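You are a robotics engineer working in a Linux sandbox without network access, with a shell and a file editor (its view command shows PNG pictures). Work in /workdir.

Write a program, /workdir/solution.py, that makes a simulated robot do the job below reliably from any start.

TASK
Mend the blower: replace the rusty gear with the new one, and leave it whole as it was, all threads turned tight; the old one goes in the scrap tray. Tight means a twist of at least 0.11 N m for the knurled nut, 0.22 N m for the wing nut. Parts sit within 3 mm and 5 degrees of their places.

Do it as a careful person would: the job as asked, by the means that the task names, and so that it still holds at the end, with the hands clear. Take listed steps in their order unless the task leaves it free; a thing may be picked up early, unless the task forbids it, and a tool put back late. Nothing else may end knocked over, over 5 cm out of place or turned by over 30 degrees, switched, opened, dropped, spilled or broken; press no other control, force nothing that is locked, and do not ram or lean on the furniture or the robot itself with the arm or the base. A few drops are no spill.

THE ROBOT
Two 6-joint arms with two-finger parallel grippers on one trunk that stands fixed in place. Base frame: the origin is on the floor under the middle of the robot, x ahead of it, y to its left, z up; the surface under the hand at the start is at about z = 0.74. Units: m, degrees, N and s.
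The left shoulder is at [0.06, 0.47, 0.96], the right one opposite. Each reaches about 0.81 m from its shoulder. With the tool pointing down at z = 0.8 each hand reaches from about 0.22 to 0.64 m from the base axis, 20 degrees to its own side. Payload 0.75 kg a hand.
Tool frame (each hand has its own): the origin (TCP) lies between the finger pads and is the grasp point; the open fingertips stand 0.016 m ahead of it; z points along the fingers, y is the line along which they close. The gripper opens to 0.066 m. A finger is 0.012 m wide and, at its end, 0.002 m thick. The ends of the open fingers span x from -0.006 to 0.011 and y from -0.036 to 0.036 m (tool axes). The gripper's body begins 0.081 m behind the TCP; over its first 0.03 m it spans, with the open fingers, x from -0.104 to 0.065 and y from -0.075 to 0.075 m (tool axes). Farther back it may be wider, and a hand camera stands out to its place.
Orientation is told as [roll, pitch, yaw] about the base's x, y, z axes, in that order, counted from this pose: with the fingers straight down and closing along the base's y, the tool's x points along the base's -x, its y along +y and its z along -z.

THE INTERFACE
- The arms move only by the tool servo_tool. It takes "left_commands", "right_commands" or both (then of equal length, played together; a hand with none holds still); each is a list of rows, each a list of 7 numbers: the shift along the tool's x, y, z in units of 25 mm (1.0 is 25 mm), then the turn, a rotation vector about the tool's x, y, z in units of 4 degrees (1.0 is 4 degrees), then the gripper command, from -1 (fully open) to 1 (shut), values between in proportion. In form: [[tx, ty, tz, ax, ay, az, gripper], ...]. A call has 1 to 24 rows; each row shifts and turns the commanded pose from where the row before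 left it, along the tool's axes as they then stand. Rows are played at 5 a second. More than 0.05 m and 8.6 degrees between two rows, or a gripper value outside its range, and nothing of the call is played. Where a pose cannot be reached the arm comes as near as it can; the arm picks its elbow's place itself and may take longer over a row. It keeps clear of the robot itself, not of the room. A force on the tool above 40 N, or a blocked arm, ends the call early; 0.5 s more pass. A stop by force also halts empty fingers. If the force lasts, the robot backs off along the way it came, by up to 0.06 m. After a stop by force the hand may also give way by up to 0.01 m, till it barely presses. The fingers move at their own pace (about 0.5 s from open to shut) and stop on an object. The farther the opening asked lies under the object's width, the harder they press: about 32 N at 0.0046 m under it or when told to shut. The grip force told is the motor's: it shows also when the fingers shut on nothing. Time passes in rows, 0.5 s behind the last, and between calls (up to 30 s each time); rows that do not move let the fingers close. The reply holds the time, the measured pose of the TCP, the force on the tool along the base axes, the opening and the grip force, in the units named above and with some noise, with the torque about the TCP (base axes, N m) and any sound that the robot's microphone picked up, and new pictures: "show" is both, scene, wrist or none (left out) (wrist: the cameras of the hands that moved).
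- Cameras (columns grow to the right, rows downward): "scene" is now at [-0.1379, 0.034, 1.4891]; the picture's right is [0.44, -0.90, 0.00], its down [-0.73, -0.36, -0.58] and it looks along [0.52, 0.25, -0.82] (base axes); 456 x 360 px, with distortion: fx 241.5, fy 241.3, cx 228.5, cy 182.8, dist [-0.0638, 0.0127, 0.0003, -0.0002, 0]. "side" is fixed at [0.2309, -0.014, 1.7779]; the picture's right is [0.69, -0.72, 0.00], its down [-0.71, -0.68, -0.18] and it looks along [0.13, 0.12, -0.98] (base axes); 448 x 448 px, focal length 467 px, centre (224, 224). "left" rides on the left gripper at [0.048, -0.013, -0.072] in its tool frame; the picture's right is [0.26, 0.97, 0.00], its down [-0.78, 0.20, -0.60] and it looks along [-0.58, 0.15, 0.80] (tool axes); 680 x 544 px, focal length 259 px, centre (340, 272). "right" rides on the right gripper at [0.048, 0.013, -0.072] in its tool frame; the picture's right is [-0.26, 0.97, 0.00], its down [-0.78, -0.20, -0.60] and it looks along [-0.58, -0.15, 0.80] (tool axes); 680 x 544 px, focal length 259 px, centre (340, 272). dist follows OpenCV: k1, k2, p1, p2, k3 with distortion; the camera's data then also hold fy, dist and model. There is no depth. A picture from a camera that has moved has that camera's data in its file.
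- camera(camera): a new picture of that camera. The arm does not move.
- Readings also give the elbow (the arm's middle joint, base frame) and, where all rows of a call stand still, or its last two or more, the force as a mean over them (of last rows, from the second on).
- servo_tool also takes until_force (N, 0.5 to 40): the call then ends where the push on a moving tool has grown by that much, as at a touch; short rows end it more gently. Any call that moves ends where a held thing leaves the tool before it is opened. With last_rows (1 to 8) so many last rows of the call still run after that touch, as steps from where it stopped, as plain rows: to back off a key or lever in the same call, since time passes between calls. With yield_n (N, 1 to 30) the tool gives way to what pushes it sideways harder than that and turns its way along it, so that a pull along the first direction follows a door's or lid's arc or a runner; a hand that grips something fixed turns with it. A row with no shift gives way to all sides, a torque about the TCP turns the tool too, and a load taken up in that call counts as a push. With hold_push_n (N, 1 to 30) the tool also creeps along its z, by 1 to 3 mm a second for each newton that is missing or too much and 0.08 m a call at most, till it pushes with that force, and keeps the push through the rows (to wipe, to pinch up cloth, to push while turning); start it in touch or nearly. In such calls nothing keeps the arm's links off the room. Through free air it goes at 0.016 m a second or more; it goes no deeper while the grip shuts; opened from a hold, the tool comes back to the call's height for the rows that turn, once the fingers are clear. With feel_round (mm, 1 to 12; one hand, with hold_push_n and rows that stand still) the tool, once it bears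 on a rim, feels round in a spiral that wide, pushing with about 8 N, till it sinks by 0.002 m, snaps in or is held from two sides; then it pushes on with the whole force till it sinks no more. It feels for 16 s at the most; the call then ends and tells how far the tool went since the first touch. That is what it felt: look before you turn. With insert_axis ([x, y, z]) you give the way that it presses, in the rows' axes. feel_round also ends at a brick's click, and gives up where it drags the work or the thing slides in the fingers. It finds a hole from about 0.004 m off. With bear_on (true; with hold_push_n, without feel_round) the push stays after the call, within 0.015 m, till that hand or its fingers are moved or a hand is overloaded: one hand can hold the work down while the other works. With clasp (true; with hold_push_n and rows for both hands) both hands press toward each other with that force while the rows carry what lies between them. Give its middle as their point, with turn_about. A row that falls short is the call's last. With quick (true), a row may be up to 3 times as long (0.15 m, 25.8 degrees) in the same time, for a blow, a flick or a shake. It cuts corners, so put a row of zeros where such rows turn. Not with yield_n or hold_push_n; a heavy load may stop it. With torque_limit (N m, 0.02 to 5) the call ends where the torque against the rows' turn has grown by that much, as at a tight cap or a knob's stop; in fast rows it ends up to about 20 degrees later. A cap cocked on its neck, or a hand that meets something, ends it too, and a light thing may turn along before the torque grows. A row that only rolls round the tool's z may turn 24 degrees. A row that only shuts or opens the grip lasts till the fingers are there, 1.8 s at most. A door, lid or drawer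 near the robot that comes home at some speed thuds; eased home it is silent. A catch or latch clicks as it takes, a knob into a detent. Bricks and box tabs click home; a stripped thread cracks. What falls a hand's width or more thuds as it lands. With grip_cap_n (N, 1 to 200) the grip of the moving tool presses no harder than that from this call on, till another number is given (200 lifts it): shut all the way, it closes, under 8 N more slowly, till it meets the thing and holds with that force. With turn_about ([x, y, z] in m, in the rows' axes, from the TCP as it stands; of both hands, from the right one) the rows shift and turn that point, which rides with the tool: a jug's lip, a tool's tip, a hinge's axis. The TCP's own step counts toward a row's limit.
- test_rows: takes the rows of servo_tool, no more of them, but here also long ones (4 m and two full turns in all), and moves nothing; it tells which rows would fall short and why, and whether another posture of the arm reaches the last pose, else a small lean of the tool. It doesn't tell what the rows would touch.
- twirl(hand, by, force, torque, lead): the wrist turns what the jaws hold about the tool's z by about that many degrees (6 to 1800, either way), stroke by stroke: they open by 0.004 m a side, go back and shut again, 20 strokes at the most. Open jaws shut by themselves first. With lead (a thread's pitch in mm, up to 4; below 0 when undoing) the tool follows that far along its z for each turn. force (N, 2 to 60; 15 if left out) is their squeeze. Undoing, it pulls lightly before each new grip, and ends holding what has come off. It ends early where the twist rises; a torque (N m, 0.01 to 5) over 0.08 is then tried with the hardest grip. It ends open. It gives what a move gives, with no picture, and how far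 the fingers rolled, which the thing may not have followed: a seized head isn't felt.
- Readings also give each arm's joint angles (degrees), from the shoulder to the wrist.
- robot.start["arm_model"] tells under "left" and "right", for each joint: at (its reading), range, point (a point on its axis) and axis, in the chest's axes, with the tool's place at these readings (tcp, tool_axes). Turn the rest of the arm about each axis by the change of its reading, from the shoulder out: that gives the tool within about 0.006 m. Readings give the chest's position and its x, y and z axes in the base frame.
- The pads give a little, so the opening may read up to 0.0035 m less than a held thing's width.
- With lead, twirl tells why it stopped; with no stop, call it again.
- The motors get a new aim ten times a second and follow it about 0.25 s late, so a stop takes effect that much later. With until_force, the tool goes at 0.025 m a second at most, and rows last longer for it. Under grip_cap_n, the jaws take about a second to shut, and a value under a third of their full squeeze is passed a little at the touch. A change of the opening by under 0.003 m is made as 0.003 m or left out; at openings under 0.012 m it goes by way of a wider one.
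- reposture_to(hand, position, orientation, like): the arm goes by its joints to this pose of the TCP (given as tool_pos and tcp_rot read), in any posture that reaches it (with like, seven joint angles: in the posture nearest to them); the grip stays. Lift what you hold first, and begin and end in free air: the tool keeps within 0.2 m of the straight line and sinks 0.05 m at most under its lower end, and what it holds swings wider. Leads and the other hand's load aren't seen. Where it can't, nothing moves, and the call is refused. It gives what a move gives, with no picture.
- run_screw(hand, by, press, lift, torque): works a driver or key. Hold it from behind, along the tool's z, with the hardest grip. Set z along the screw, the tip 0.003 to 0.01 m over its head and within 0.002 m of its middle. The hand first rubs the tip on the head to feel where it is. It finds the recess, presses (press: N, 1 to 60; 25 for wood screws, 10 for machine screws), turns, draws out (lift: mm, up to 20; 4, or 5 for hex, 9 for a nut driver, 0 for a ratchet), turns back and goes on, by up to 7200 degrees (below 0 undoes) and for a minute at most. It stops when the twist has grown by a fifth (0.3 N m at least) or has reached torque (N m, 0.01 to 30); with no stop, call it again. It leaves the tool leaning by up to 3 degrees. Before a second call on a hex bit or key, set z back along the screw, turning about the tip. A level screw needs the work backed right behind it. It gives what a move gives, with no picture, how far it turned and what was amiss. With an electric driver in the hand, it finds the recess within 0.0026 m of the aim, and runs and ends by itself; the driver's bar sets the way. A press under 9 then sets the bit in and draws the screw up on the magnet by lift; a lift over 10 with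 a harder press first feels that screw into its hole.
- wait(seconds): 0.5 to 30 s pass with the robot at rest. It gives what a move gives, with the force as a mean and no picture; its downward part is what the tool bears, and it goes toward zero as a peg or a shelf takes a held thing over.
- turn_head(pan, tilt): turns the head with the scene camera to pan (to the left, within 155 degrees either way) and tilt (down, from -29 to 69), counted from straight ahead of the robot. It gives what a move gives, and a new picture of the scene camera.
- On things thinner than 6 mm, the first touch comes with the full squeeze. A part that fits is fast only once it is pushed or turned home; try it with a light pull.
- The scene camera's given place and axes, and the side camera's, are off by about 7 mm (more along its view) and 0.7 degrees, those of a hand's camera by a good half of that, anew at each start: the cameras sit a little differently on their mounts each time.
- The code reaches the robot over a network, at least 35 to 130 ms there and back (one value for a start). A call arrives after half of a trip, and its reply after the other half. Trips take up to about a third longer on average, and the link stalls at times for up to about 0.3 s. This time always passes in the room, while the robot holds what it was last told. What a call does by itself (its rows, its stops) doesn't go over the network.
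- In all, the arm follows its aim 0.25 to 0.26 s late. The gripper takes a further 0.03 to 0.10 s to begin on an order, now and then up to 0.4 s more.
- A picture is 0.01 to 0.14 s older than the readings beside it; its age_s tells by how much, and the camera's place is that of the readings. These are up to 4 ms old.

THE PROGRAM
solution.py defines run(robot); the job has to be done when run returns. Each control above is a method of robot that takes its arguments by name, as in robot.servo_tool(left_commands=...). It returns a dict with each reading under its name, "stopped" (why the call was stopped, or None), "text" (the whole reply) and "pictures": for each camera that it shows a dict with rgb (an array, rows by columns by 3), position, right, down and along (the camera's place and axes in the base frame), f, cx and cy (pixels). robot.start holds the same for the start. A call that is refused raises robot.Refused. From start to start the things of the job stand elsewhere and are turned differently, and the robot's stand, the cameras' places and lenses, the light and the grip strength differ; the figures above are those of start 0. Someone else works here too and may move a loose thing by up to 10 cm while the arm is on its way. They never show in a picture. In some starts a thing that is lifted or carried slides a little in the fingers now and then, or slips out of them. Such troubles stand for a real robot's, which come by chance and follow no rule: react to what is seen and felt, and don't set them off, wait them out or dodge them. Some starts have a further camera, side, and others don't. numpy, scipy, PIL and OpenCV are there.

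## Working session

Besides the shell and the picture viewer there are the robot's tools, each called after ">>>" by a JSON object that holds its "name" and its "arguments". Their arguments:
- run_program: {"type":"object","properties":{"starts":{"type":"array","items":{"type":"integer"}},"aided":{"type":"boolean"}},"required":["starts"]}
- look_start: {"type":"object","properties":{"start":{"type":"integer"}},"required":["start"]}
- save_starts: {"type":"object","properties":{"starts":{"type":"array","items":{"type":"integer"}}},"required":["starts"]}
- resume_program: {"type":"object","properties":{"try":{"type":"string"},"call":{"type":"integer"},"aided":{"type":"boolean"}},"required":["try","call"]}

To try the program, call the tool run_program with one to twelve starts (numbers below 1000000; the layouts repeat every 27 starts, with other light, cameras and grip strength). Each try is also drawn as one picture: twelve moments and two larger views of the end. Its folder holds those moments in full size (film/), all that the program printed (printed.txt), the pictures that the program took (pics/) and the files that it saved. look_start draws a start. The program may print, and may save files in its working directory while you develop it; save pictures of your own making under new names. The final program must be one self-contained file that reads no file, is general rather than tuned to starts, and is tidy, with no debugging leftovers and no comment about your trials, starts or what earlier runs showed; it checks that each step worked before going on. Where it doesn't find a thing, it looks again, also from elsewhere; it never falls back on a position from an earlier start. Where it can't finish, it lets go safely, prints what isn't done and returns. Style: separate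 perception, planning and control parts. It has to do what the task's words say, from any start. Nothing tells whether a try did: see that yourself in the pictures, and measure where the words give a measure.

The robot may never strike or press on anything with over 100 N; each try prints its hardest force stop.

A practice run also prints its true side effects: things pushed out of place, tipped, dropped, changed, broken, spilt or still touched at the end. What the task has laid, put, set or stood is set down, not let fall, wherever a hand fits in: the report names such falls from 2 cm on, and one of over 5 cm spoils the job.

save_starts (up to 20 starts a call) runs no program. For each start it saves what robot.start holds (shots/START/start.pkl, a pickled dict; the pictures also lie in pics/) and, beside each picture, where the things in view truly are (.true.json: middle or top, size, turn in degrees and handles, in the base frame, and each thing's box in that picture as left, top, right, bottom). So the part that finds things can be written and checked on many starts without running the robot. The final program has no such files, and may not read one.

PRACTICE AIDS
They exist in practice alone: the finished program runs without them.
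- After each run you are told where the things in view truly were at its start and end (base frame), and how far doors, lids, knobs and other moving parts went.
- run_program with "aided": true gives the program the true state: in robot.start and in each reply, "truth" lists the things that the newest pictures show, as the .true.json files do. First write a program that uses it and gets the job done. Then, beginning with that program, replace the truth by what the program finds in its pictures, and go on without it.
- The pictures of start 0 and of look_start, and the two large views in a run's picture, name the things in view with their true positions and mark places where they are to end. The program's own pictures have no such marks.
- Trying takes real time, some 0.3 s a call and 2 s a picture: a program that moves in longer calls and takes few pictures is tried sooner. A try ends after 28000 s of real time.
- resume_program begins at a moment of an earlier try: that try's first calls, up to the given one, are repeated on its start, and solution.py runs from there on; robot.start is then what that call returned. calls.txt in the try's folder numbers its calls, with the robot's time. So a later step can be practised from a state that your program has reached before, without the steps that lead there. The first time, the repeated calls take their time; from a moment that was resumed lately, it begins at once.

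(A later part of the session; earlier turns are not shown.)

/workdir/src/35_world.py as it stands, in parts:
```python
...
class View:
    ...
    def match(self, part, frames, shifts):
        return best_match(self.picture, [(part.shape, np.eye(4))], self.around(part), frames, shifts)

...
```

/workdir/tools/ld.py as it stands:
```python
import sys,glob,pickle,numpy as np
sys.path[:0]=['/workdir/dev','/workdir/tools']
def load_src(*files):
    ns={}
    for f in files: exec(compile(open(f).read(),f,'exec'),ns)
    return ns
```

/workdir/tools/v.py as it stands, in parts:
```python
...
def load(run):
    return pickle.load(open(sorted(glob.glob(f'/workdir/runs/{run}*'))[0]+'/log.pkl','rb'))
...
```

View /workdir/out/a.png

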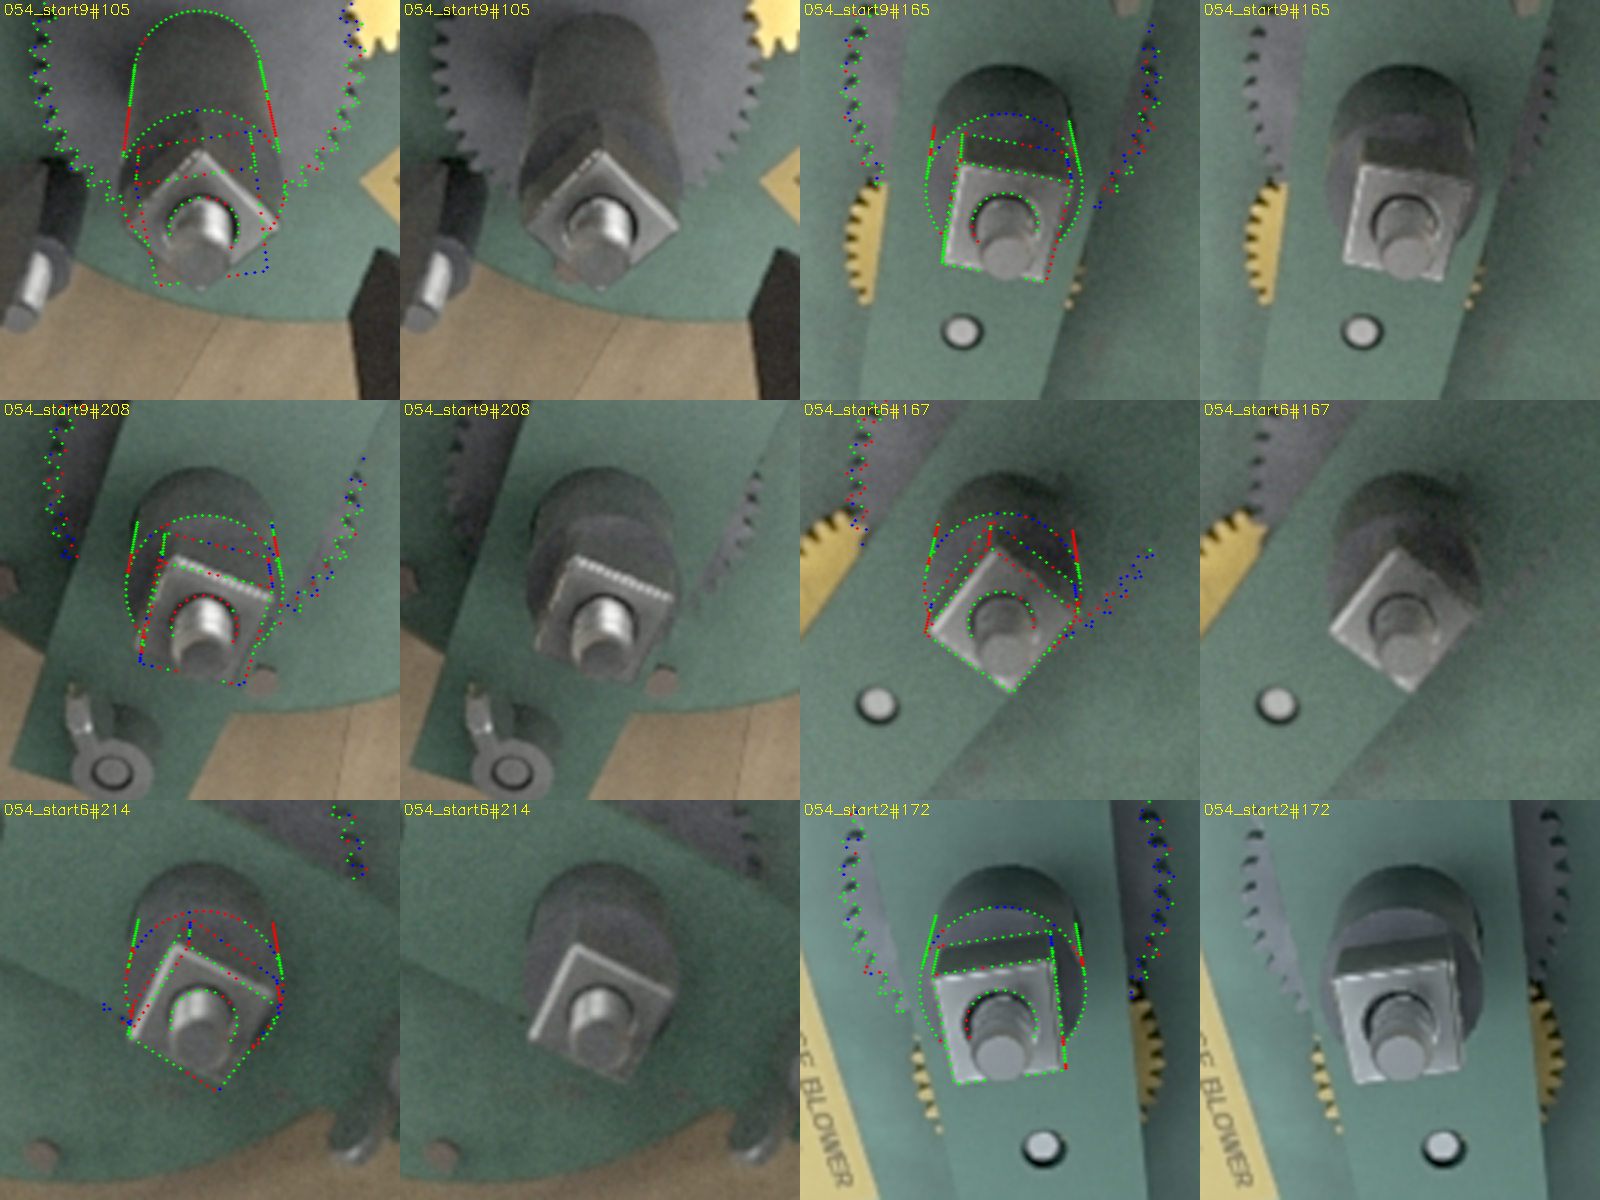

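```bash
cd /workdir; for s in 2 9 6 1 3 4 5 8 10; do echo "== $s"; awk '/pass_gate/{n++} /put_on crank [^w]/{on=1} on&&/lower (False|True) n=[0-9]+ miss.* push/{l=$0} on&&/crank \(held\)/{if(l~/lower False/){split($0,a,"at "); split(l,b,"push "); print "  tap ", a[2], " push", b[2]}; l=""} /Trouble|Done: put on the crank\./{if(on)print $0; on=0}' runs/054_start$s/printed.txt | cut -c1-100 | head -24; done
```

```text
== 2
  tap  [-40.    0.1 130.7] yaw -91.5 tilt 0.4  push 6.9 Tz 0.04
  tap  [-38.3   1.3 130.8] yaw -91.5 tilt 0.8  push 6.9 Tz -0.01
  tap  [-38.7   1.  130.7] yaw -91.7 tilt 0.2  push 9.3 Tz 0.04
  tap  [-40.4   0.  130.6] yaw -91.6 tilt 0.5  push 6.4 Tz 0.01
  tap  [-40.1  -1.1 130.4] yaw -91.5 tilt 0.3  push 8.3 Tz -0.02
  tap  [-38.5   2.2 130.7] yaw -91.5 tilt 0.2  push 7.8 Tz -0.03
  tap  [-40.2   1.2 130.6] yaw -91.3 tilt 0.3  push 7.0 Tz -0.01
  tap  [-39.4   1.1 130.6] yaw -91.4 tilt 0.3  push 7.0 Tz -0.01
  tap  [-38.3   0.1 130.6] yaw -91.3 tilt 0.7  push 8.5 Tz -0.04
Trouble: the crank does not go onto its pins.
  tap  [-39.    1.1 130.6] yaw -91.6 tilt 0.2  push 6.9 Tz 0.01
  tap  [-38.9   0.5 130.6] yaw -91.6 tilt 0.2  push 8.4 Tz 0.05
  tap  [-38.9   1.7 130.8] yaw -91.5 tilt 0.7  push 7.1 Tz 0.05
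  tap  [-40.1   0.7 130.7] yaw -91.5 tilt 0.4  push 6.2 Tz -0.01
  tap  [-40.    0.5 118.4] yaw -90.7 tilt 0.9  push 5.4 Tz -0.06
Done: put on the crank.
== 9
  tap  [-40.6  -1.2 129.4] yaw -90.0 tilt 0.3  push 4.9 Tz -0.03
  tap  [-38.5   1.1 129.6] yaw -89.6 tilt 0.8  push 6.2 Tz 0.01
  tap  [-40.4   0.6 129.5] yaw -89.5 tilt 0.5  push 6.0 Tz 0.03
  tap  [-39.6   1.4 129.6] yaw -89.5 tilt 0.9  push 4.6 Tz 0.02
  tap  [-38.9   0.8 129.6] yaw -89.8 tilt 0.8  push 7.4 Tz 0.04
  tap  [-38.5   1.2 129.6] yaw -89.8 tilt 1.8  push 5.4 Tz 0.07
  tap  [-40.7   1.3 129.5] yaw -89.7 tilt 1.6  push 7.2 Tz -0.01
  tap  [-39.8   0.4 129.5] yaw -89.8 tilt 1.5  push 6.4 Tz 0.02
  tap  [-39.4  -0.5 129.5] yaw -89.6 tilt 1.6  push 6.5 Tz 0.02
Trouble: the crank does not go onto its pins.
  tap  [-39.5   1.  129.4] yaw -80.8 tilt 0.5  push 5.9 Tz -0.01
  tap  [-38.3   1.4 129.4] yaw -81.2 tilt 0.6  push 6.3 Tz 0.01
  tap  [-39.8   1.1 129.4] yaw -81.2 tilt 0.8  push 6.4 Tz 0.02
  tap  [-39.9   0.9 129.3] yaw -81.0 tilt 0.9  push 5.7 Tz -0.02
  tap  [-39.4   0.4 129.3] yaw -81.0 tilt 1.6  push 6.8 Tz 0.01
  tap  [-38.4   2.6 129.4] yaw -81.1 tilt 0.8  push 6.2 Tz -0.01
  tap  [-39.7   1.6 129.4] yaw -80.9 tilt 1.3  push 8.1 Tz -0.07
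  tap  [-39.5   0.9 129.5] yaw -81.1 tilt 1.9  push 6.4 Tz 0.00
  tap  [-38.6  -0.1 129.3] yaw -81.2 tilt 2.1  push 7.7 Tz 0.02
Trouble: the crank does not go onto its pins.
  tap  [-38.8   2.1 129.3] yaw -99.0 tilt 0.5  push 6.3 Tz -0.02
  tap  [-39.6  -0.2 129.3] yaw -98.8 tilt 0.4  push 8.1 Tz 0.01
  tap  [-39.6   1.  129.3] yaw -99.2 tilt 0.3  push 7.8 Tz 0.01
  tap  [-39.8   0.8 129.3] yaw -99.0 tilt 0.9  push 4.9 Tz -0.03
== 6
  tap  [-40.    0.4 130.4] yaw -87.8 tilt 0.6  push 13.0 Tz 0.02
  tap  [-39.5   0.9 130.7] yaw -87.9 tilt 0.9  push 8.5 Tz 0.01
  tap  [-40.1   3.1 130.7] yaw -88.0 tilt 1.1  push 12.0 Tz 0.07
  tap  [-41.    2.9 130.8] yaw -88.1 tilt 1.2  push 5.2 Tz 0.03
  tap  [-40.2   0.5 130.6] yaw -88.1 tilt 0.8  push 13.8 Tz 0.03
  tap  [-39.6   1.4 130.5] yaw -88.2 tilt 0.6  push 10.4 Tz 0.06
  tap  [-41.6   2.9 130.6] yaw -88.1 tilt 1.0  push 7.4 Tz 0.03
  tap  [-41.5   0.  130.4] yaw -87.9 tilt 3.5  push 8.8 Tz -0.03
  tap  [-39.9   0.4 130.3] yaw -88.1 tilt 0.2  push 6.9 Tz -0.02
Trouble: the crank does not go onto its pins.
Trouble: the left arm was stopped on its way.
  tap  [-40.3   0.1 130.4] yaw -97.9 tilt 0.3  push 11.2 Tz 0.05
  tap  [-39.8   1.9 130.5] yaw -97.8 tilt 0.7  push 7.4 Tz 0.07
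  tap  [-40.    1.7 130.6] yaw -97.7 tilt 0.5  push 6.4 Tz 0.01
  tap  [-41.2   2.3 130.3] yaw -97.8 tilt 0.2  push 7.9 Tz 0.01
  tap  [-40.7   0.8 130.3] yaw -97.9 tilt 0.2  push 8.2 Tz 0.03
  tap  [-39.7   2.5 130.5] yaw -98.1 tilt 0.4  push 6.8 Tz 0.04
  tap  [-41.2   0.6 130.1] yaw -98.2 tilt 0.3  push 6.0 Tz 0.00
  tap  [-40.7   0.2 130.2] yaw -97.9 tilt 0.4  push 6.1 Tz -0.01
  tap  [-40.    0.7 130.2] yaw -98.1 tilt 0.3  push 8.3 Tz 0.02
Trouble: the crank does not go onto its pins.
== 1
  tap  [-39.2   1.2 130.8] yaw -90.0 tilt 0.7  push 8.0 Tz 0.05
  tap  [-38.1   2.1 131.1] yaw -90.0 tilt 1.3  push 5.5 Tz -0.01
  tap  [-40.1   0.3 119.4] yaw -90.1 tilt 0.7  push 5.8 Tz 0.01
Done: put on the crank.
== 3
  tap  [-39.    0.6 129.7] yaw -91.5 tilt 0.3  push 8.2 Tz -0.02
  tap  [-38.3   1.6 130.1] yaw -91.5 tilt 0.7  push 5.0 Tz 0.07
  tap  [-39.2   1.  130.4] yaw -91.5 tilt 0.9  push 4.1 Tz 0.01
  tap  [-40.    0.8 118.5] yaw -90.4 tilt 0.6  push 6.6 Tz 0.01
Done: put on the crank.
== 4
  tap  [-40.1   0.5 117.7] yaw -89.9 tilt 1.3  push 9.5 Tz 0.05
Done: put on the crank.
== 5
  tap  [-39.7   0.5 117.6] yaw -89.5 tilt 1.5  push 10.2 Tz 0.01
Done: put on the crank.
== 8
  tap  [-40.1   0.4 118.2] yaw -89.1 tilt 2.8  push 9.4 Tz -0.03
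Done: put on the crank.
== 10
  tap  [-40.3   0.2 117.5] yaw -90.5 tilt 0.2  push 11.2 Tz -0.01
Done: put on the crank.
```

```bash
cd /workdir; p(){ echo "== $1 $2"; sed -n "$2p" runs/054_start$1/printed.txt | grep -v "housing doubt 0.1" | cut -c1-${3:-150}; }; p 11 410,460; for s in 1 2 3 4 5 6 8 9 10; do echo "== $s"; awk '/put_on gear bridge/{on=1} on&&/pass_gate/{print "  gate",$4} on&&/lower (False|True) n=[0-9]+ miss.* push/{l=$0} on&&/bridge \(held\)/{if(l~/lower False/){split($0,a,"at "); split(l,b,"push "); print "  tap ", a[2], " push", b[2]}; l=""} /Trouble|Done: put on the gear bridge\./{on=0}' runs/054_start$s/printed.txt | cut -c1-100 | tr '\n' ';' | sed 's/  */ /g'; echo; done
```

```text
== 11 410,460
   #120 gear bridge (held) sup 0.94 len 757 col 0.72 d [-0. -0. -0.] [-0. -0. -0.] at [ -8.7  -1.2 121.9] yaw -0.2 tilt 0.2
    settle False n=8 miss [2.4 0.8 1.3 0.3] tool [ -9.2  -2.3 137. ] sw 5 lean 0.4 op 37.6 push -8.7 Tz 0.03
   #121 gear bridge (held) sup 0.92 len 722 col 0.74 d [-0. -0.  0.] [-0.1  0.   0. ] at [ -9.4  -2.2 120.3] yaw -0.3 tilt 0.5
    settle True n=7 miss [-0.3 -0.2  0.2  0.1] tool [ -7.9   0.3 138. ] sw 5 lean 0.1 op 37.6 push -10.1 Tz -0.09
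   #122 gear bridge (held) sup 0.94 len 785 col 0.72 d [ 0.1  0.  -0.1] [-0.2 -0.1 -0. ] at [ -7.9   0.3 121.2] yaw -0.1 tilt 0.4
    lower True n=5 miss [-1.2 -0.3 -0.1 -0.3] tool [ -7.2   1.  130. ] sw 5 lean 0.3 op 37.7 push -3.7 Tz 0.01
   #123 gear bridge (held) sup 0.93 len 704 col 0.72 d [-0.4  0.  -0.1] [0.4 5.1 0. ] at [ -7.1  -0.2 114.4] yaw 0.3 tilt 5.2
    lift True tool [ -8.   -1.9 139.1] sw 5 lean 0.2 op 37.6 push -11.5 Tz 0.04
    lower True n=0 miss [2.6 0.2 2.4 0.1] tool [-10.2  -1.9 136.1] sw 6 lean 4.3 op 37.6 push -10.5 Tz 0.06
   #124 gear bridge (held) sup 0.90 len 652 col 0.67 d [-0.1 -0.   0.1] [-0.1  0.5  0. ] at [-10.   -0.8 117.6] yaw -0.0 tilt 1.7
    settle False n=8 miss [1.6 0.3 1.  0.2] tool [ -9.2  -1.3 137.3] sw 6 lean 4.5 op 37.6 push -4.2 Tz -0.04
   #125 gear bridge (held) sup 0.92 len 716 col 0.64 d [ 0.1  0.  -0.1] [-0. -0. -0.] at [ -8.3  -1.3 120.4] yaw -0.2 tilt 1.2
    settle False n=8 miss [1.1 0.3 1.3 0.2] tool [ -9.   -1.  137.1] sw 5 lean 4.4 op 37.6 push -2.7 Tz -0.01
   #126 gear bridge (held) sup 0.93 len 718 col 0.64 d [ 0.  0. -0.] [-0. -0. -0.] at [ -8.1  -1.2 120.1] yaw -0.2 tilt 1.3
    settle True n=5 miss [0.1 0.3 1.2 0.2] tool [ -8.2  -0.4 137.3] sw 5 lean 4.5 op 37.6 push -3.6 Tz 0.02
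    lower True n=6 miss [ 0.5  0.7 -0.3  0.2] tool [ -8.3  -1.  130.3] sw 6 lean 4.5 op 37.6 push 1.2 Tz 0.06
   #127 gear bridge (held) sup 0.40 len 302 col 0.55 d [1.  0.2 0.1] [-0.6  0.5  0.1] at [ -6.3  -0.6 113.3] yaw -0.0 tilt 1.8
 pass_gate 104.0 [call 866 t 994]
    lower False n=2 miss [-1.5  1.5 -5.4 -0.1] tool [ -7.9  -0.6 129.8] sw 6 lean 4.7 op 37.6 push 8.9 Tz 0.36
   #128 gear bridge (held) sup 0.38 len 285 col 0.57 d [-0.1  0.   0.1] [-0.1  0.5  0.1] at [ -6.1  -0.3 113.1] yaw 0.2 tilt 2.1
    settle False n=8 miss [-1.6  1.4 -2.   0.6] tool [ -7.9  -0.6 126.3] sw 6 lean 5.1 op 37.7 push 17.4 Tz 0.51
   #129 gear bridge (held) REJECTED sup 0.16 len 112 col 0.49 d [-0.4  0.5 -0.6] [-0.3  0.1  0.9] at [ -6.2   0.3 109.1] yaw 0.3 tilt 1.7
   #129 gear bridge (held) sup 0.31 len 201 col 0.68 d [-10.9  -4.1   7.9] [ 0.7 13.5  1.6] at [-14.3  -4.6 120.1] yaw 1.0 tilt 15.2
   [880] stopped in row 2 (left hand): the force on the tool passed its limit at 40 N (the readings are from after the  []
   [884] stopped in row 1 (left hand): the force on the tool passed its limit at 49 N (the readings are from after the  []
    settle False n=8 miss [ 5.4  0.8 -1.8  1.3] tool [ -5.4  -0.4 116. ] sw 4 lean 7.9 op 37.8 push -3.3 Tz 0.07
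   #130 gear bridge (held) REJECTED sup 0.16 len 81 col 0.54 d [ 0.2 -0.   0.4] [-0.7 -1.2 -0.4] at [-11.7  -4.5 109.6] yaw -1.5 tilt 11.3
   #130 gear bridge (held) sup 0.34 len 194 col 0.65 d [-0.9  2.4  3.8] [-1.2  0.9  1.1] at [-11.9  -2.1 113.1] yaw -0.0 tilt 13.3
    settle False n=8 miss [ 0.9  1.9 -1.4  1.1] tool [ -1.4  -0.9 111.8] sw 4 lean 10.0 op 37.0 push 7.6 Tz 0.84
    lower False n=1 miss [ 0.9  1.9 -9.8  1.3] tool [ -1.4  -0.9 111.7] sw 4 lean 10.0 op 36.9 push 10.6 Tz 0.85
   #131 gear bridge (held) sup 0.89 len 465 col 0.61 d [ 1.1  1.  -0.2] [-1.9  1.   1.4] at [ -7.1  -0.9 108.6] yaw 0.2 tilt 12.3
    lift True tool [ -2.   -0.7 111.9] sw 4 lean 10.0 op 36.9 push 10.6 Tz 0.85
Trouble: the gear bridge has swung round in the fingers.
SAVED t02 call 897 t 1020.1
 recover [call 897 t 1020]
    lift True tool [ -4.1  -1.3 115.9] sw 2 lean 9.2 op 36.6 push -20.6 Tz -0.23
   [908] stopped in row 9 (left hand): the force on the tool passed its limit at 40 N (the readings are from after the  []
Trouble: the left arm was stopped on its way.
SAVED t03 call 908 t 1030.9
 recover [call 908 t 1031]
== 1
 gate 787; gate 796; gate 828; gate 836; tap [-8.2 0.5 86.1] yaw 0.1 tilt 0.3 push 7.1 Tz -0.01;
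== 2
 gate 698; gate 707; gate 742; gate 750; tap [-7.4 0.4 86. ] yaw 0.2 tilt 0.6 push 6.5 Tz -0.10;
== 3
 gate 764; gate 798; gate 815; gate 826; tap [-7.4 0.1 86. ] yaw -0.1 tilt 0.9 push 7.5 Tz -0.01;
== 4
 gate 740; gate 749; gate 777; gate 790; tap [-7.4 -0.1 86. ] yaw -0.0 tilt 0.7 push 5.3 Tz 0.02;
== 5
 gate 706; gate 715; gate 722; gate 730; tap [-8.1 -0.5 86.1] yaw 0.2 tilt 0.7 push 6.2 Tz 0.05;
== 6
 gate 699; gate 711; gate 721; gate 734; tap [-7.6 0.4 86. ] yaw 0.0 tilt 0.8 push 10.7 Tz -0.06;
== 8
 gate 722; gate 737; gate 744; gate 758; tap [-7.4 0.5 86.2] yaw -0.0 tilt 0.3 push 8.2 Tz 0.00;
== 9
 gate 743; gate 752; gate 766; gate 775; tap [-7.8 0.6 86. ] yaw 0.0 tilt 0.1 push 6.3 Tz -0.04;
== 10
 gate 673; gate 702; gate 714; gate 727; tap [-8.5 0.6 86. ] yaw 0.0 tilt 0.6 push 12.0 Tz 0.20;
```

```bash
cd /workdir; p(){ echo "== $1 $2"; sed -n "$2p" runs/054_start$1/printed.txt | grep -v "housing doubt 0.1" | cut -c1-${3:-150}; }; p 1 256,262; p 1 272,277; p 1 305,310;  p 3 294,299; p 4 240,246; p 5 197,203; p 10 296,310; p 12 310,322;  grep -h "grip 1[0-9]\." runs/054_start*/printed.txt | awk '{print $2}' | sort -n | uniq -c | tr '\n' ' ' | sed 's/  */ /g'
```

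```text
== 1 256,262
   #75 housing doubt 15 sup 0.71 len 1025 [ 0.  -0.1 -0.1] [ 0.  -0.1  0. ] cpu 3.4
   #75 housing doubt 50 sup 0.71 len 1025 [ 0.  -0.1 -0.1] [ 0.  -0.1  0. ] cpu 2.5
   #75 rusty gear sup 0.62 len 184 col 0.74 d [ 0.1 -0.   0.1] [-0.1  0.   0. ] at [ 0.5  0.  52.5] yaw 0.2 tilt 0.4
    lower True n=2 miss [ 0.1 -0.7  0.8  0.1] tool [ 0.1 -0.1 88.2] sw 125 lean 0.4 op 29.7 push 1.3 Tz 0.07
    settle True n=0 miss [ 0.1 -0.7  0.8  0.1] tool [ 0.1 -0.1 88.2] sw 125 lean 0.4 op 29.7 push 1.3 Tz 0.07
    grip 19.2 sq 29.2
Trouble: the fingers did not close on the rusty gear as they should.
== 1 272,277
   #77 housing doubt 50 sup 0.70 len 1009 [-0.   0.1 -0.2] [ 0.  -0.1  0.1] cpu 2.3
   #77 rusty gear sup 0.60 len 183 col 0.75 d [ 0.  -0.1 -0.1] [-0.2 -0.2 -0.1] at [ 0.6 -0.3 52.7] yaw -0.3 tilt 0.3
    lower True n=2 miss [-0.2 -0.1 -0.1 -0.1] tool [ 0.7  0.1 89.3] sw 125 lean 0.2 op 31.3 push 1.1 Tz -0.01
    settle True n=0 miss [-0.2 -0.1 -0.1 -0.1] tool [ 0.7  0.1 89.3] sw 125 lean 0.2 op 31.3 push 1.1 Tz -0.01
    grip 19.2 sq 28.9
Trouble: the fingers did not close on the rusty gear as they should.
== 1 305,310
    lower True n=5 miss [ 0.9 -0.7 -0.5 -0. ] tool [-192.7   14.3   42.5] sw 107 lean 2.0 op 30.0 push 0.6 Tz -0.01
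   #86 new gear sup 0.78 len 337 col 0.73 d [-0.1  0.9 -1.6] [-0.1  0.  -0.2] at [-193.1   15.1   -0.2] yaw 94.0 tilt 0.1
    lower True n=2 miss [-1.1 -0.3 -0.6 -0.2] tool [-193.5   16.2   36.9] sw 107 lean 1.7 op 30.0 push 1.2 Tz -0.05
    settle True n=2 miss [-0.  -0.6  0.8 -0.1] tool [-193.6   15.1   35.5] sw 107 lean 2.0 op 30.0 push -0.4 Tz 0.06
    grip 18.9 sq 29.5
Trouble: the fingers did not close on the new gear as they should.
== 3 294,299
    lower True n=5 miss [-0.1 -0.  -0.3 -0. ] tool [-159.6  -50.4   41.1] sw 83 lean 0.5 op 30.0 push 2.0 Tz -0.05
   #92 new gear sup 0.88 len 353 col 0.81 d [-0.   0.2 -0.3] [-0.1  0.   0.1] at [-159.7  -50.5    0.1] yaw 71.6 tilt 0.1
    lower True n=2 miss [-0.1  0.1  1.   0.1] tool [-159.6  -50.4   35.6] sw 83 lean 0.5 op 30.0 push 1.1 Tz -0.04
    settle True n=0 miss [-0.1  0.1  1.   0.1] tool [-159.6  -50.4   35.6] sw 83 lean 0.5 op 30.0 push 1.1 Tz -0.04
    grip 19.2 sq 33.1
Trouble: the fingers did not close on the new gear as they should.
== 4 240,246
   #74 gear bridge sup 0.95 len 460 col 0.82 d [-0.1 -0.1 -0.2] [ 0.1 -0.1 -0. ] at [-8.1 -0.1 85.8] yaw -0.0 tilt 0.1
    lower True n=5 miss [-0.5  0.1  0.3  0.2] tool [ -8.    0.4 106.9] sw 140 lean 0.3 op 53.6 push 1.1 Tz 0.00
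   #75 gear bridge sup 0.89 len 433 col 0.80 d [0.1 0.  0.2] [ 0.2 -0.1 -0.1] at [-8.1 -0.  86. ] yaw -0.1 tilt 0.4
    lower True n=1 miss [ 0.1 -0.9  1.3 -0. ] tool [ -9.1  -0.1 102. ] sw 141 lean 0.9 op 53.6 push -0.2 Tz 0.00
    settle False n=8 miss [ 1.9 -1.9  1.3  0.5] tool [-10.1  -2.  102. ] sw 140 lean 1.5 op 53.6 push -5.2 Tz 0.01
Trouble: the hand did not get down to the gear bridge.
== 5 197,203
   #57 outer wing nut sup 0.87 len 419 col 0.73 d [-0.  -0.  -0.1] [  0.   -0.  -11.8] at [70.  -0.  99.5] yaw -21.0 tilt 0.0
   #58 outer wing nut sup 0.86 len 389 col 0.73 d [ 0.1 -0.1 -0. ] [ 0.   0.  -0.2] at [70.1 -0.1 99.5] yaw -21.2 tilt 0.0
    lower True n=7 miss [0.7 0.6 1.4 0.4] tool [ 70.6  -0.7 117.7] sw -60 lean 2.1 op 29.7 push 0.1 Tz 0.04
    settle False n=8 miss [-3.8  4.5 -3.3 -0.1] tool [ 74.7   3.5 122.3] sw -60 lean 4.1 op 29.9 push -2.7 Tz 0.02
Trouble: the hand did not get down to the outer wing nut.
== 10 296,310
   #89 new gear sup 0.77 len 264 col 0.82 d [-0.   0.1  0.9] [ 0.1  0.2 -0.1] at [ 0.4  0.  52.9] yaw 74.7 tilt 0.2
Done: put on the new gear.
SAVED s09 call 585 t 720.3
 find crank wheel [call 585 t 720]
   #90 crank wheel sup 0.63 len 257 col 0.81 d [ -8.  -10.2   1.3] [-0.   0.1 -0. ] at [-440.8 -186.9    1.6] yaw 52.6 tilt 0.1
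 grasp crank wheel [call 590 t 729]
   #91 crank wheel REJECTED sup 0.00 len 2 col -0.04 d [ 0.1  0.  -0. ] [ -0.   0. -30.] at [-440.7 -186.8    1.5] yaw 22.6 tilt 0.0
Trouble: the crank wheel is not where it was.
SAVED t01 call 593 t 732.8
 recover [call 593 t 733]
 find crank wheel [call 595 t 737]
   #92 crank wheel REJECTED sup 0.10 len 42 col 0.12 d [-31.6  -9.2   3.1] [-0.  -0.  29.9] at [-435.7 -219.4    4.7] yaw 82.5 tilt 0.0
   #93 search crank wheel True 0.72 [363.24 739.75] cpu 0.3
   #94 crank wheel sup 0.70 len 303 col 0.83 d [1.6 0.1 0.2] [-0.1  0.  22.5] at [-421.  -256.6   -0. ] yaw 142.7 tilt 0.1
== 12 310,322
Done: put on the new gear.
SAVED s09 call 639 t 780.1
 find crank wheel [call 639 t 780]
   #94 crank wheel sup 0.86 len 698 col 0.86 d [22.9 13.1  2.1] [  0.1   0.4 -11.8] at [-144.8  127.7    0.9] yaw 13.1 tilt 0.4
 grasp crank wheel [call 644 t 787]
   #95 crank wheel REJECTED sup 0.03 len 14 col -0.08 d [-0.2 -0.9 -0.2] [ 0.   0.  40.2] at [-144.2  127.1    0.8] yaw 53.3 tilt 0.0
Trouble: the crank wheel is not where it was.
SAVED t01 call 649 t 794.6
 recover [call 649 t 795]
 find crank wheel [call 651 t 799]
   #96 crank wheel REJECTED sup 0.09 len 69 col 0.19 d [25.4 19.1 -3.1] [0.  0.  3.4] at [-125.9  153.3   -2.2] yaw 16.5 tilt 0.0
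   #97 search crank wheel True 0.69 [607.15 216.72] cpu 0.2
   #98 crank wheel sup 0.71 len 377 col 0.74 d [ 1.4 -2.4 -0.9] [ -0.   -0.1 -14.9] at [-100.   166.7   -0.8] yaw 76.4 tilt 0.1
 3 14.7 4 14.8 9 14.9 15 15.0 6 15.1 1 15.2 4 16.8 1 16.9 2 17.0 2 17.1 5 17.2 4 17.3 4 17.4 14 17.5 1 17.6 11 17.7 20 17.8 1 17.9 2 18.0 1 18.9 3 19.2 
```

```bash
cd /workdir; python - <<'E'
import re,glob,numpy as np
for d in sorted(glob.glob('runs/054*'),key=lambda s:int(s.split('start')[1])):
    S=[];Lw=[]
    for l in open(d+'/printed.txt'):
        m=re.match(r'\s+(settle|lower) (True|False) n=(\d+) miss \[(.*?)\]',l)
        if m:
            v=np.array(m[4].split(),float); (S if m[1]=='settle' else Lw).append((m[2]=='True',int(m[3]),np.hypot(*v[:2]),v[2]))
    S=np.array(S);Lw=np.array(Lw); F=S[S[:,0]==0]; T=Lw[Lw[:,0]==1]
    print(d[5:],'settles',len(S),'false',len(F),'calls',int(S[:,1].sum()),'fail miss med %.1f max %.1f'%(np.median(F[:,2]),F[:,2].max()),'| lower',len(Lw),'calls',int(Lw[:,1].sum()),'miss med %.1f p90 %.1f'%(np.median(T[:,2]),np.percentile(T[:,2],90)))
E
ls dev tools; grep -n "stick\|dead" -r dev/*.py tools/*.py | head
```

```text
054_start1 settles 88 false 10 calls 173 fail miss med 1.0 max 2.2 | lower 83 calls 299 miss med 0.7 p90 1.2
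054_start2 settles 107 false 21 calls 309 fail miss med 1.1 max 2.8 | lower 106 calls 367 miss med 0.8 p90 2.1
054_start3 settles 86 false 8 calls 175 fail miss med 0.3 max 1.2 | lower 84 calls 277 miss med 0.7 p90 1.6
054_start4 settles 84 false 11 calls 183 fail miss med 1.4 max 3.0 | lower 75 calls 275 miss med 0.7 p90 2.2
054_start5 settles 78 false 3 calls 130 fail miss med 1.9 max 5.9 | lower 74 calls 267 miss med 0.7 p90 1.4
054_start6 settles 101 false 19 calls 279 fail miss med 0.7 max 1.9 | lower 102 calls 333 miss med 0.9 p90 1.8
054_start8 settles 82 false 5 calls 129 fail miss med 1.1 max 1.8 | lower 76 calls 270 miss med 0.6 p90 1.3
054_start9 settles 117 false 32 calls 403 fail miss med 1.0 max 2.0 | lower 118 calls 378 miss med 1.0 p90 1.9
054_start10 settles 81 false 4 calls 96 fail miss med 1.1 max 1.8 | lower 74 calls 243 miss med 0.7 p90 1.5
054_start11 settles 56 false 15 calls 168 fail miss med 1.5 max 5.5 | lower 51 calls 170 miss med 0.8 p90 2.1
054_start12 settles 42 false 4 calls 90 fail miss med 0.6 max 1.6 | lower 41 calls 156 miss med 0.9 p90 1.5
dev:
base.py
e1.py
e2.py
e3.py
e4.py
e5.py
e6.py
e7.py
full.py
geo.py
h.py
kin.py
map.py
w1.py
w2.py
w3.py
x0.py
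x1.py
x2.py
x2b.py
x3.py
x4.py
x5.py
y1.py
y2.py

tools:
crop.py
draw.py
ex.py
fing.py
geofit.py
lay.py
ld.py
lead.py
mk.sh
mont.py
ortho.py
parts_fit.py
plot.py
sfm.py
show.py
sub.py
summ.py
tr.sh
v.py
zc.py
zoom.py
zw.py
numpy/_core/fromnumeric.py:3860: RuntimeWarning: Mean of empty slice.
  return _methods._mean(a, axis=axis, dtype=dtype,
numpy/_core/_methods.py:144: RuntimeWarning: invalid value encountered in scalar divide
  ret = ret.dtype.type(ret / rcount)
Traceback (most recent call last):
  File "<stdin>", line 9, in <module>
ValueError: zero-size array to reduction operation maximum which has no identity
```

```bash
cd /workdir; python - <<'E'
import sys; sys.path.insert(0,'tools')
from v import *
L=load('054_start12'); t=L[123]['truth']
t=t if isinstance(t,list) else t['things']
for x in t: print({k:v for k,v in x.items() if k not in('box','boxes')})
E
python tools/v.py 054_start12 122 124 raw sc=680 cols=2
```

```text
{'name': 'blower housing', 'centre': [0.431, 0.091, 0.81], 'size': [0.252, 0.212, 0.14], 'yaw': -92.0, 'tilt': 0, 'foot_top_z': [0.74, 0.88]}
{'name': 'new gear', 'centre': [0.431, 0.11, 0.808], 'size': [0.053, 0.053, 0.033], 'yaw': -83.0, 'tilt': 0, 'foot_top_z': [0.792, 0.825]}
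{'name': 'crank wheel', 'centre': [0.433, 0.151, 0.836], 'size': [0.059, 0.059, 0.068], 'yaw': -91.0, 'tilt': 0, 'foot_top_z': [0.802, 0.869]}
{'name': 'gear bridge', 'centre': [0.37, 0.153, 0.796], 'size': [0.184, 0.038, 0.008], 'yaw': -98.0, 'tilt': 175, 'foot_top_z': [0.79, 0.802]}
{'name': 'crank', 'centre': [0.471, 0.388, 0.769], 'size': [0.106, 0.032, 0.058], 'yaw': 137.0, 'tilt': 0, 'foot_top_z': [0.74, 0.798]}
{'name': 'knurled nut', 'centre': [0.435, 0.313, 0.748], 'size': [0.03, 0.03, 0.017], 'yaw': 90.0, 'tilt': 0, 'foot_top_z': [0.74, 0.757]}
{'name': 'wing nut', 'centre': [0.304, 0.224, 0.752], 'size': [0.044, 0.019, 0.024], 'yaw': -102.0, 'tilt': 0, 'foot_top_z': [0.74, 0.764]}
{'name': 'wing nut', 'centre': [0.302, -0.015, 0.752], 'size': [0.044, 0.019, 0.024], 'yaw': 152.0, 'tilt': 0, 'foot_top_z': [0.74, 0.764]}
{'name': 'rusty gear', 'centre': [0.296, -0.087, 0.757], 'size': [0.053, 0.053, 0.033], 'yaw': 111.0, 'tilt': 0, 'foot_top_z': [0.74, 0.773]}
{'name': 'tray', 'top': [0.428, -0.215, 0.744], 'size': [0.134, 0.094], 'yaw': -115.0}
{'name': 'blower leaflet', 'centre': [0.715, -0.052, 0.873], 'size': [0.42, 0.193, 0.265], 'yaw': -93.0, 'tilt': 0, 'foot_top_z': [0.74, 1.005]}
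{'name': 'scrap tray', 'centre': [0.428, -0.215, 0.754], 'size': [0.14, 0.1, 0.028], 'yaw': -115.0, 'tilt': 0, 'foot_top_z': [0.74, 0.768]}
```

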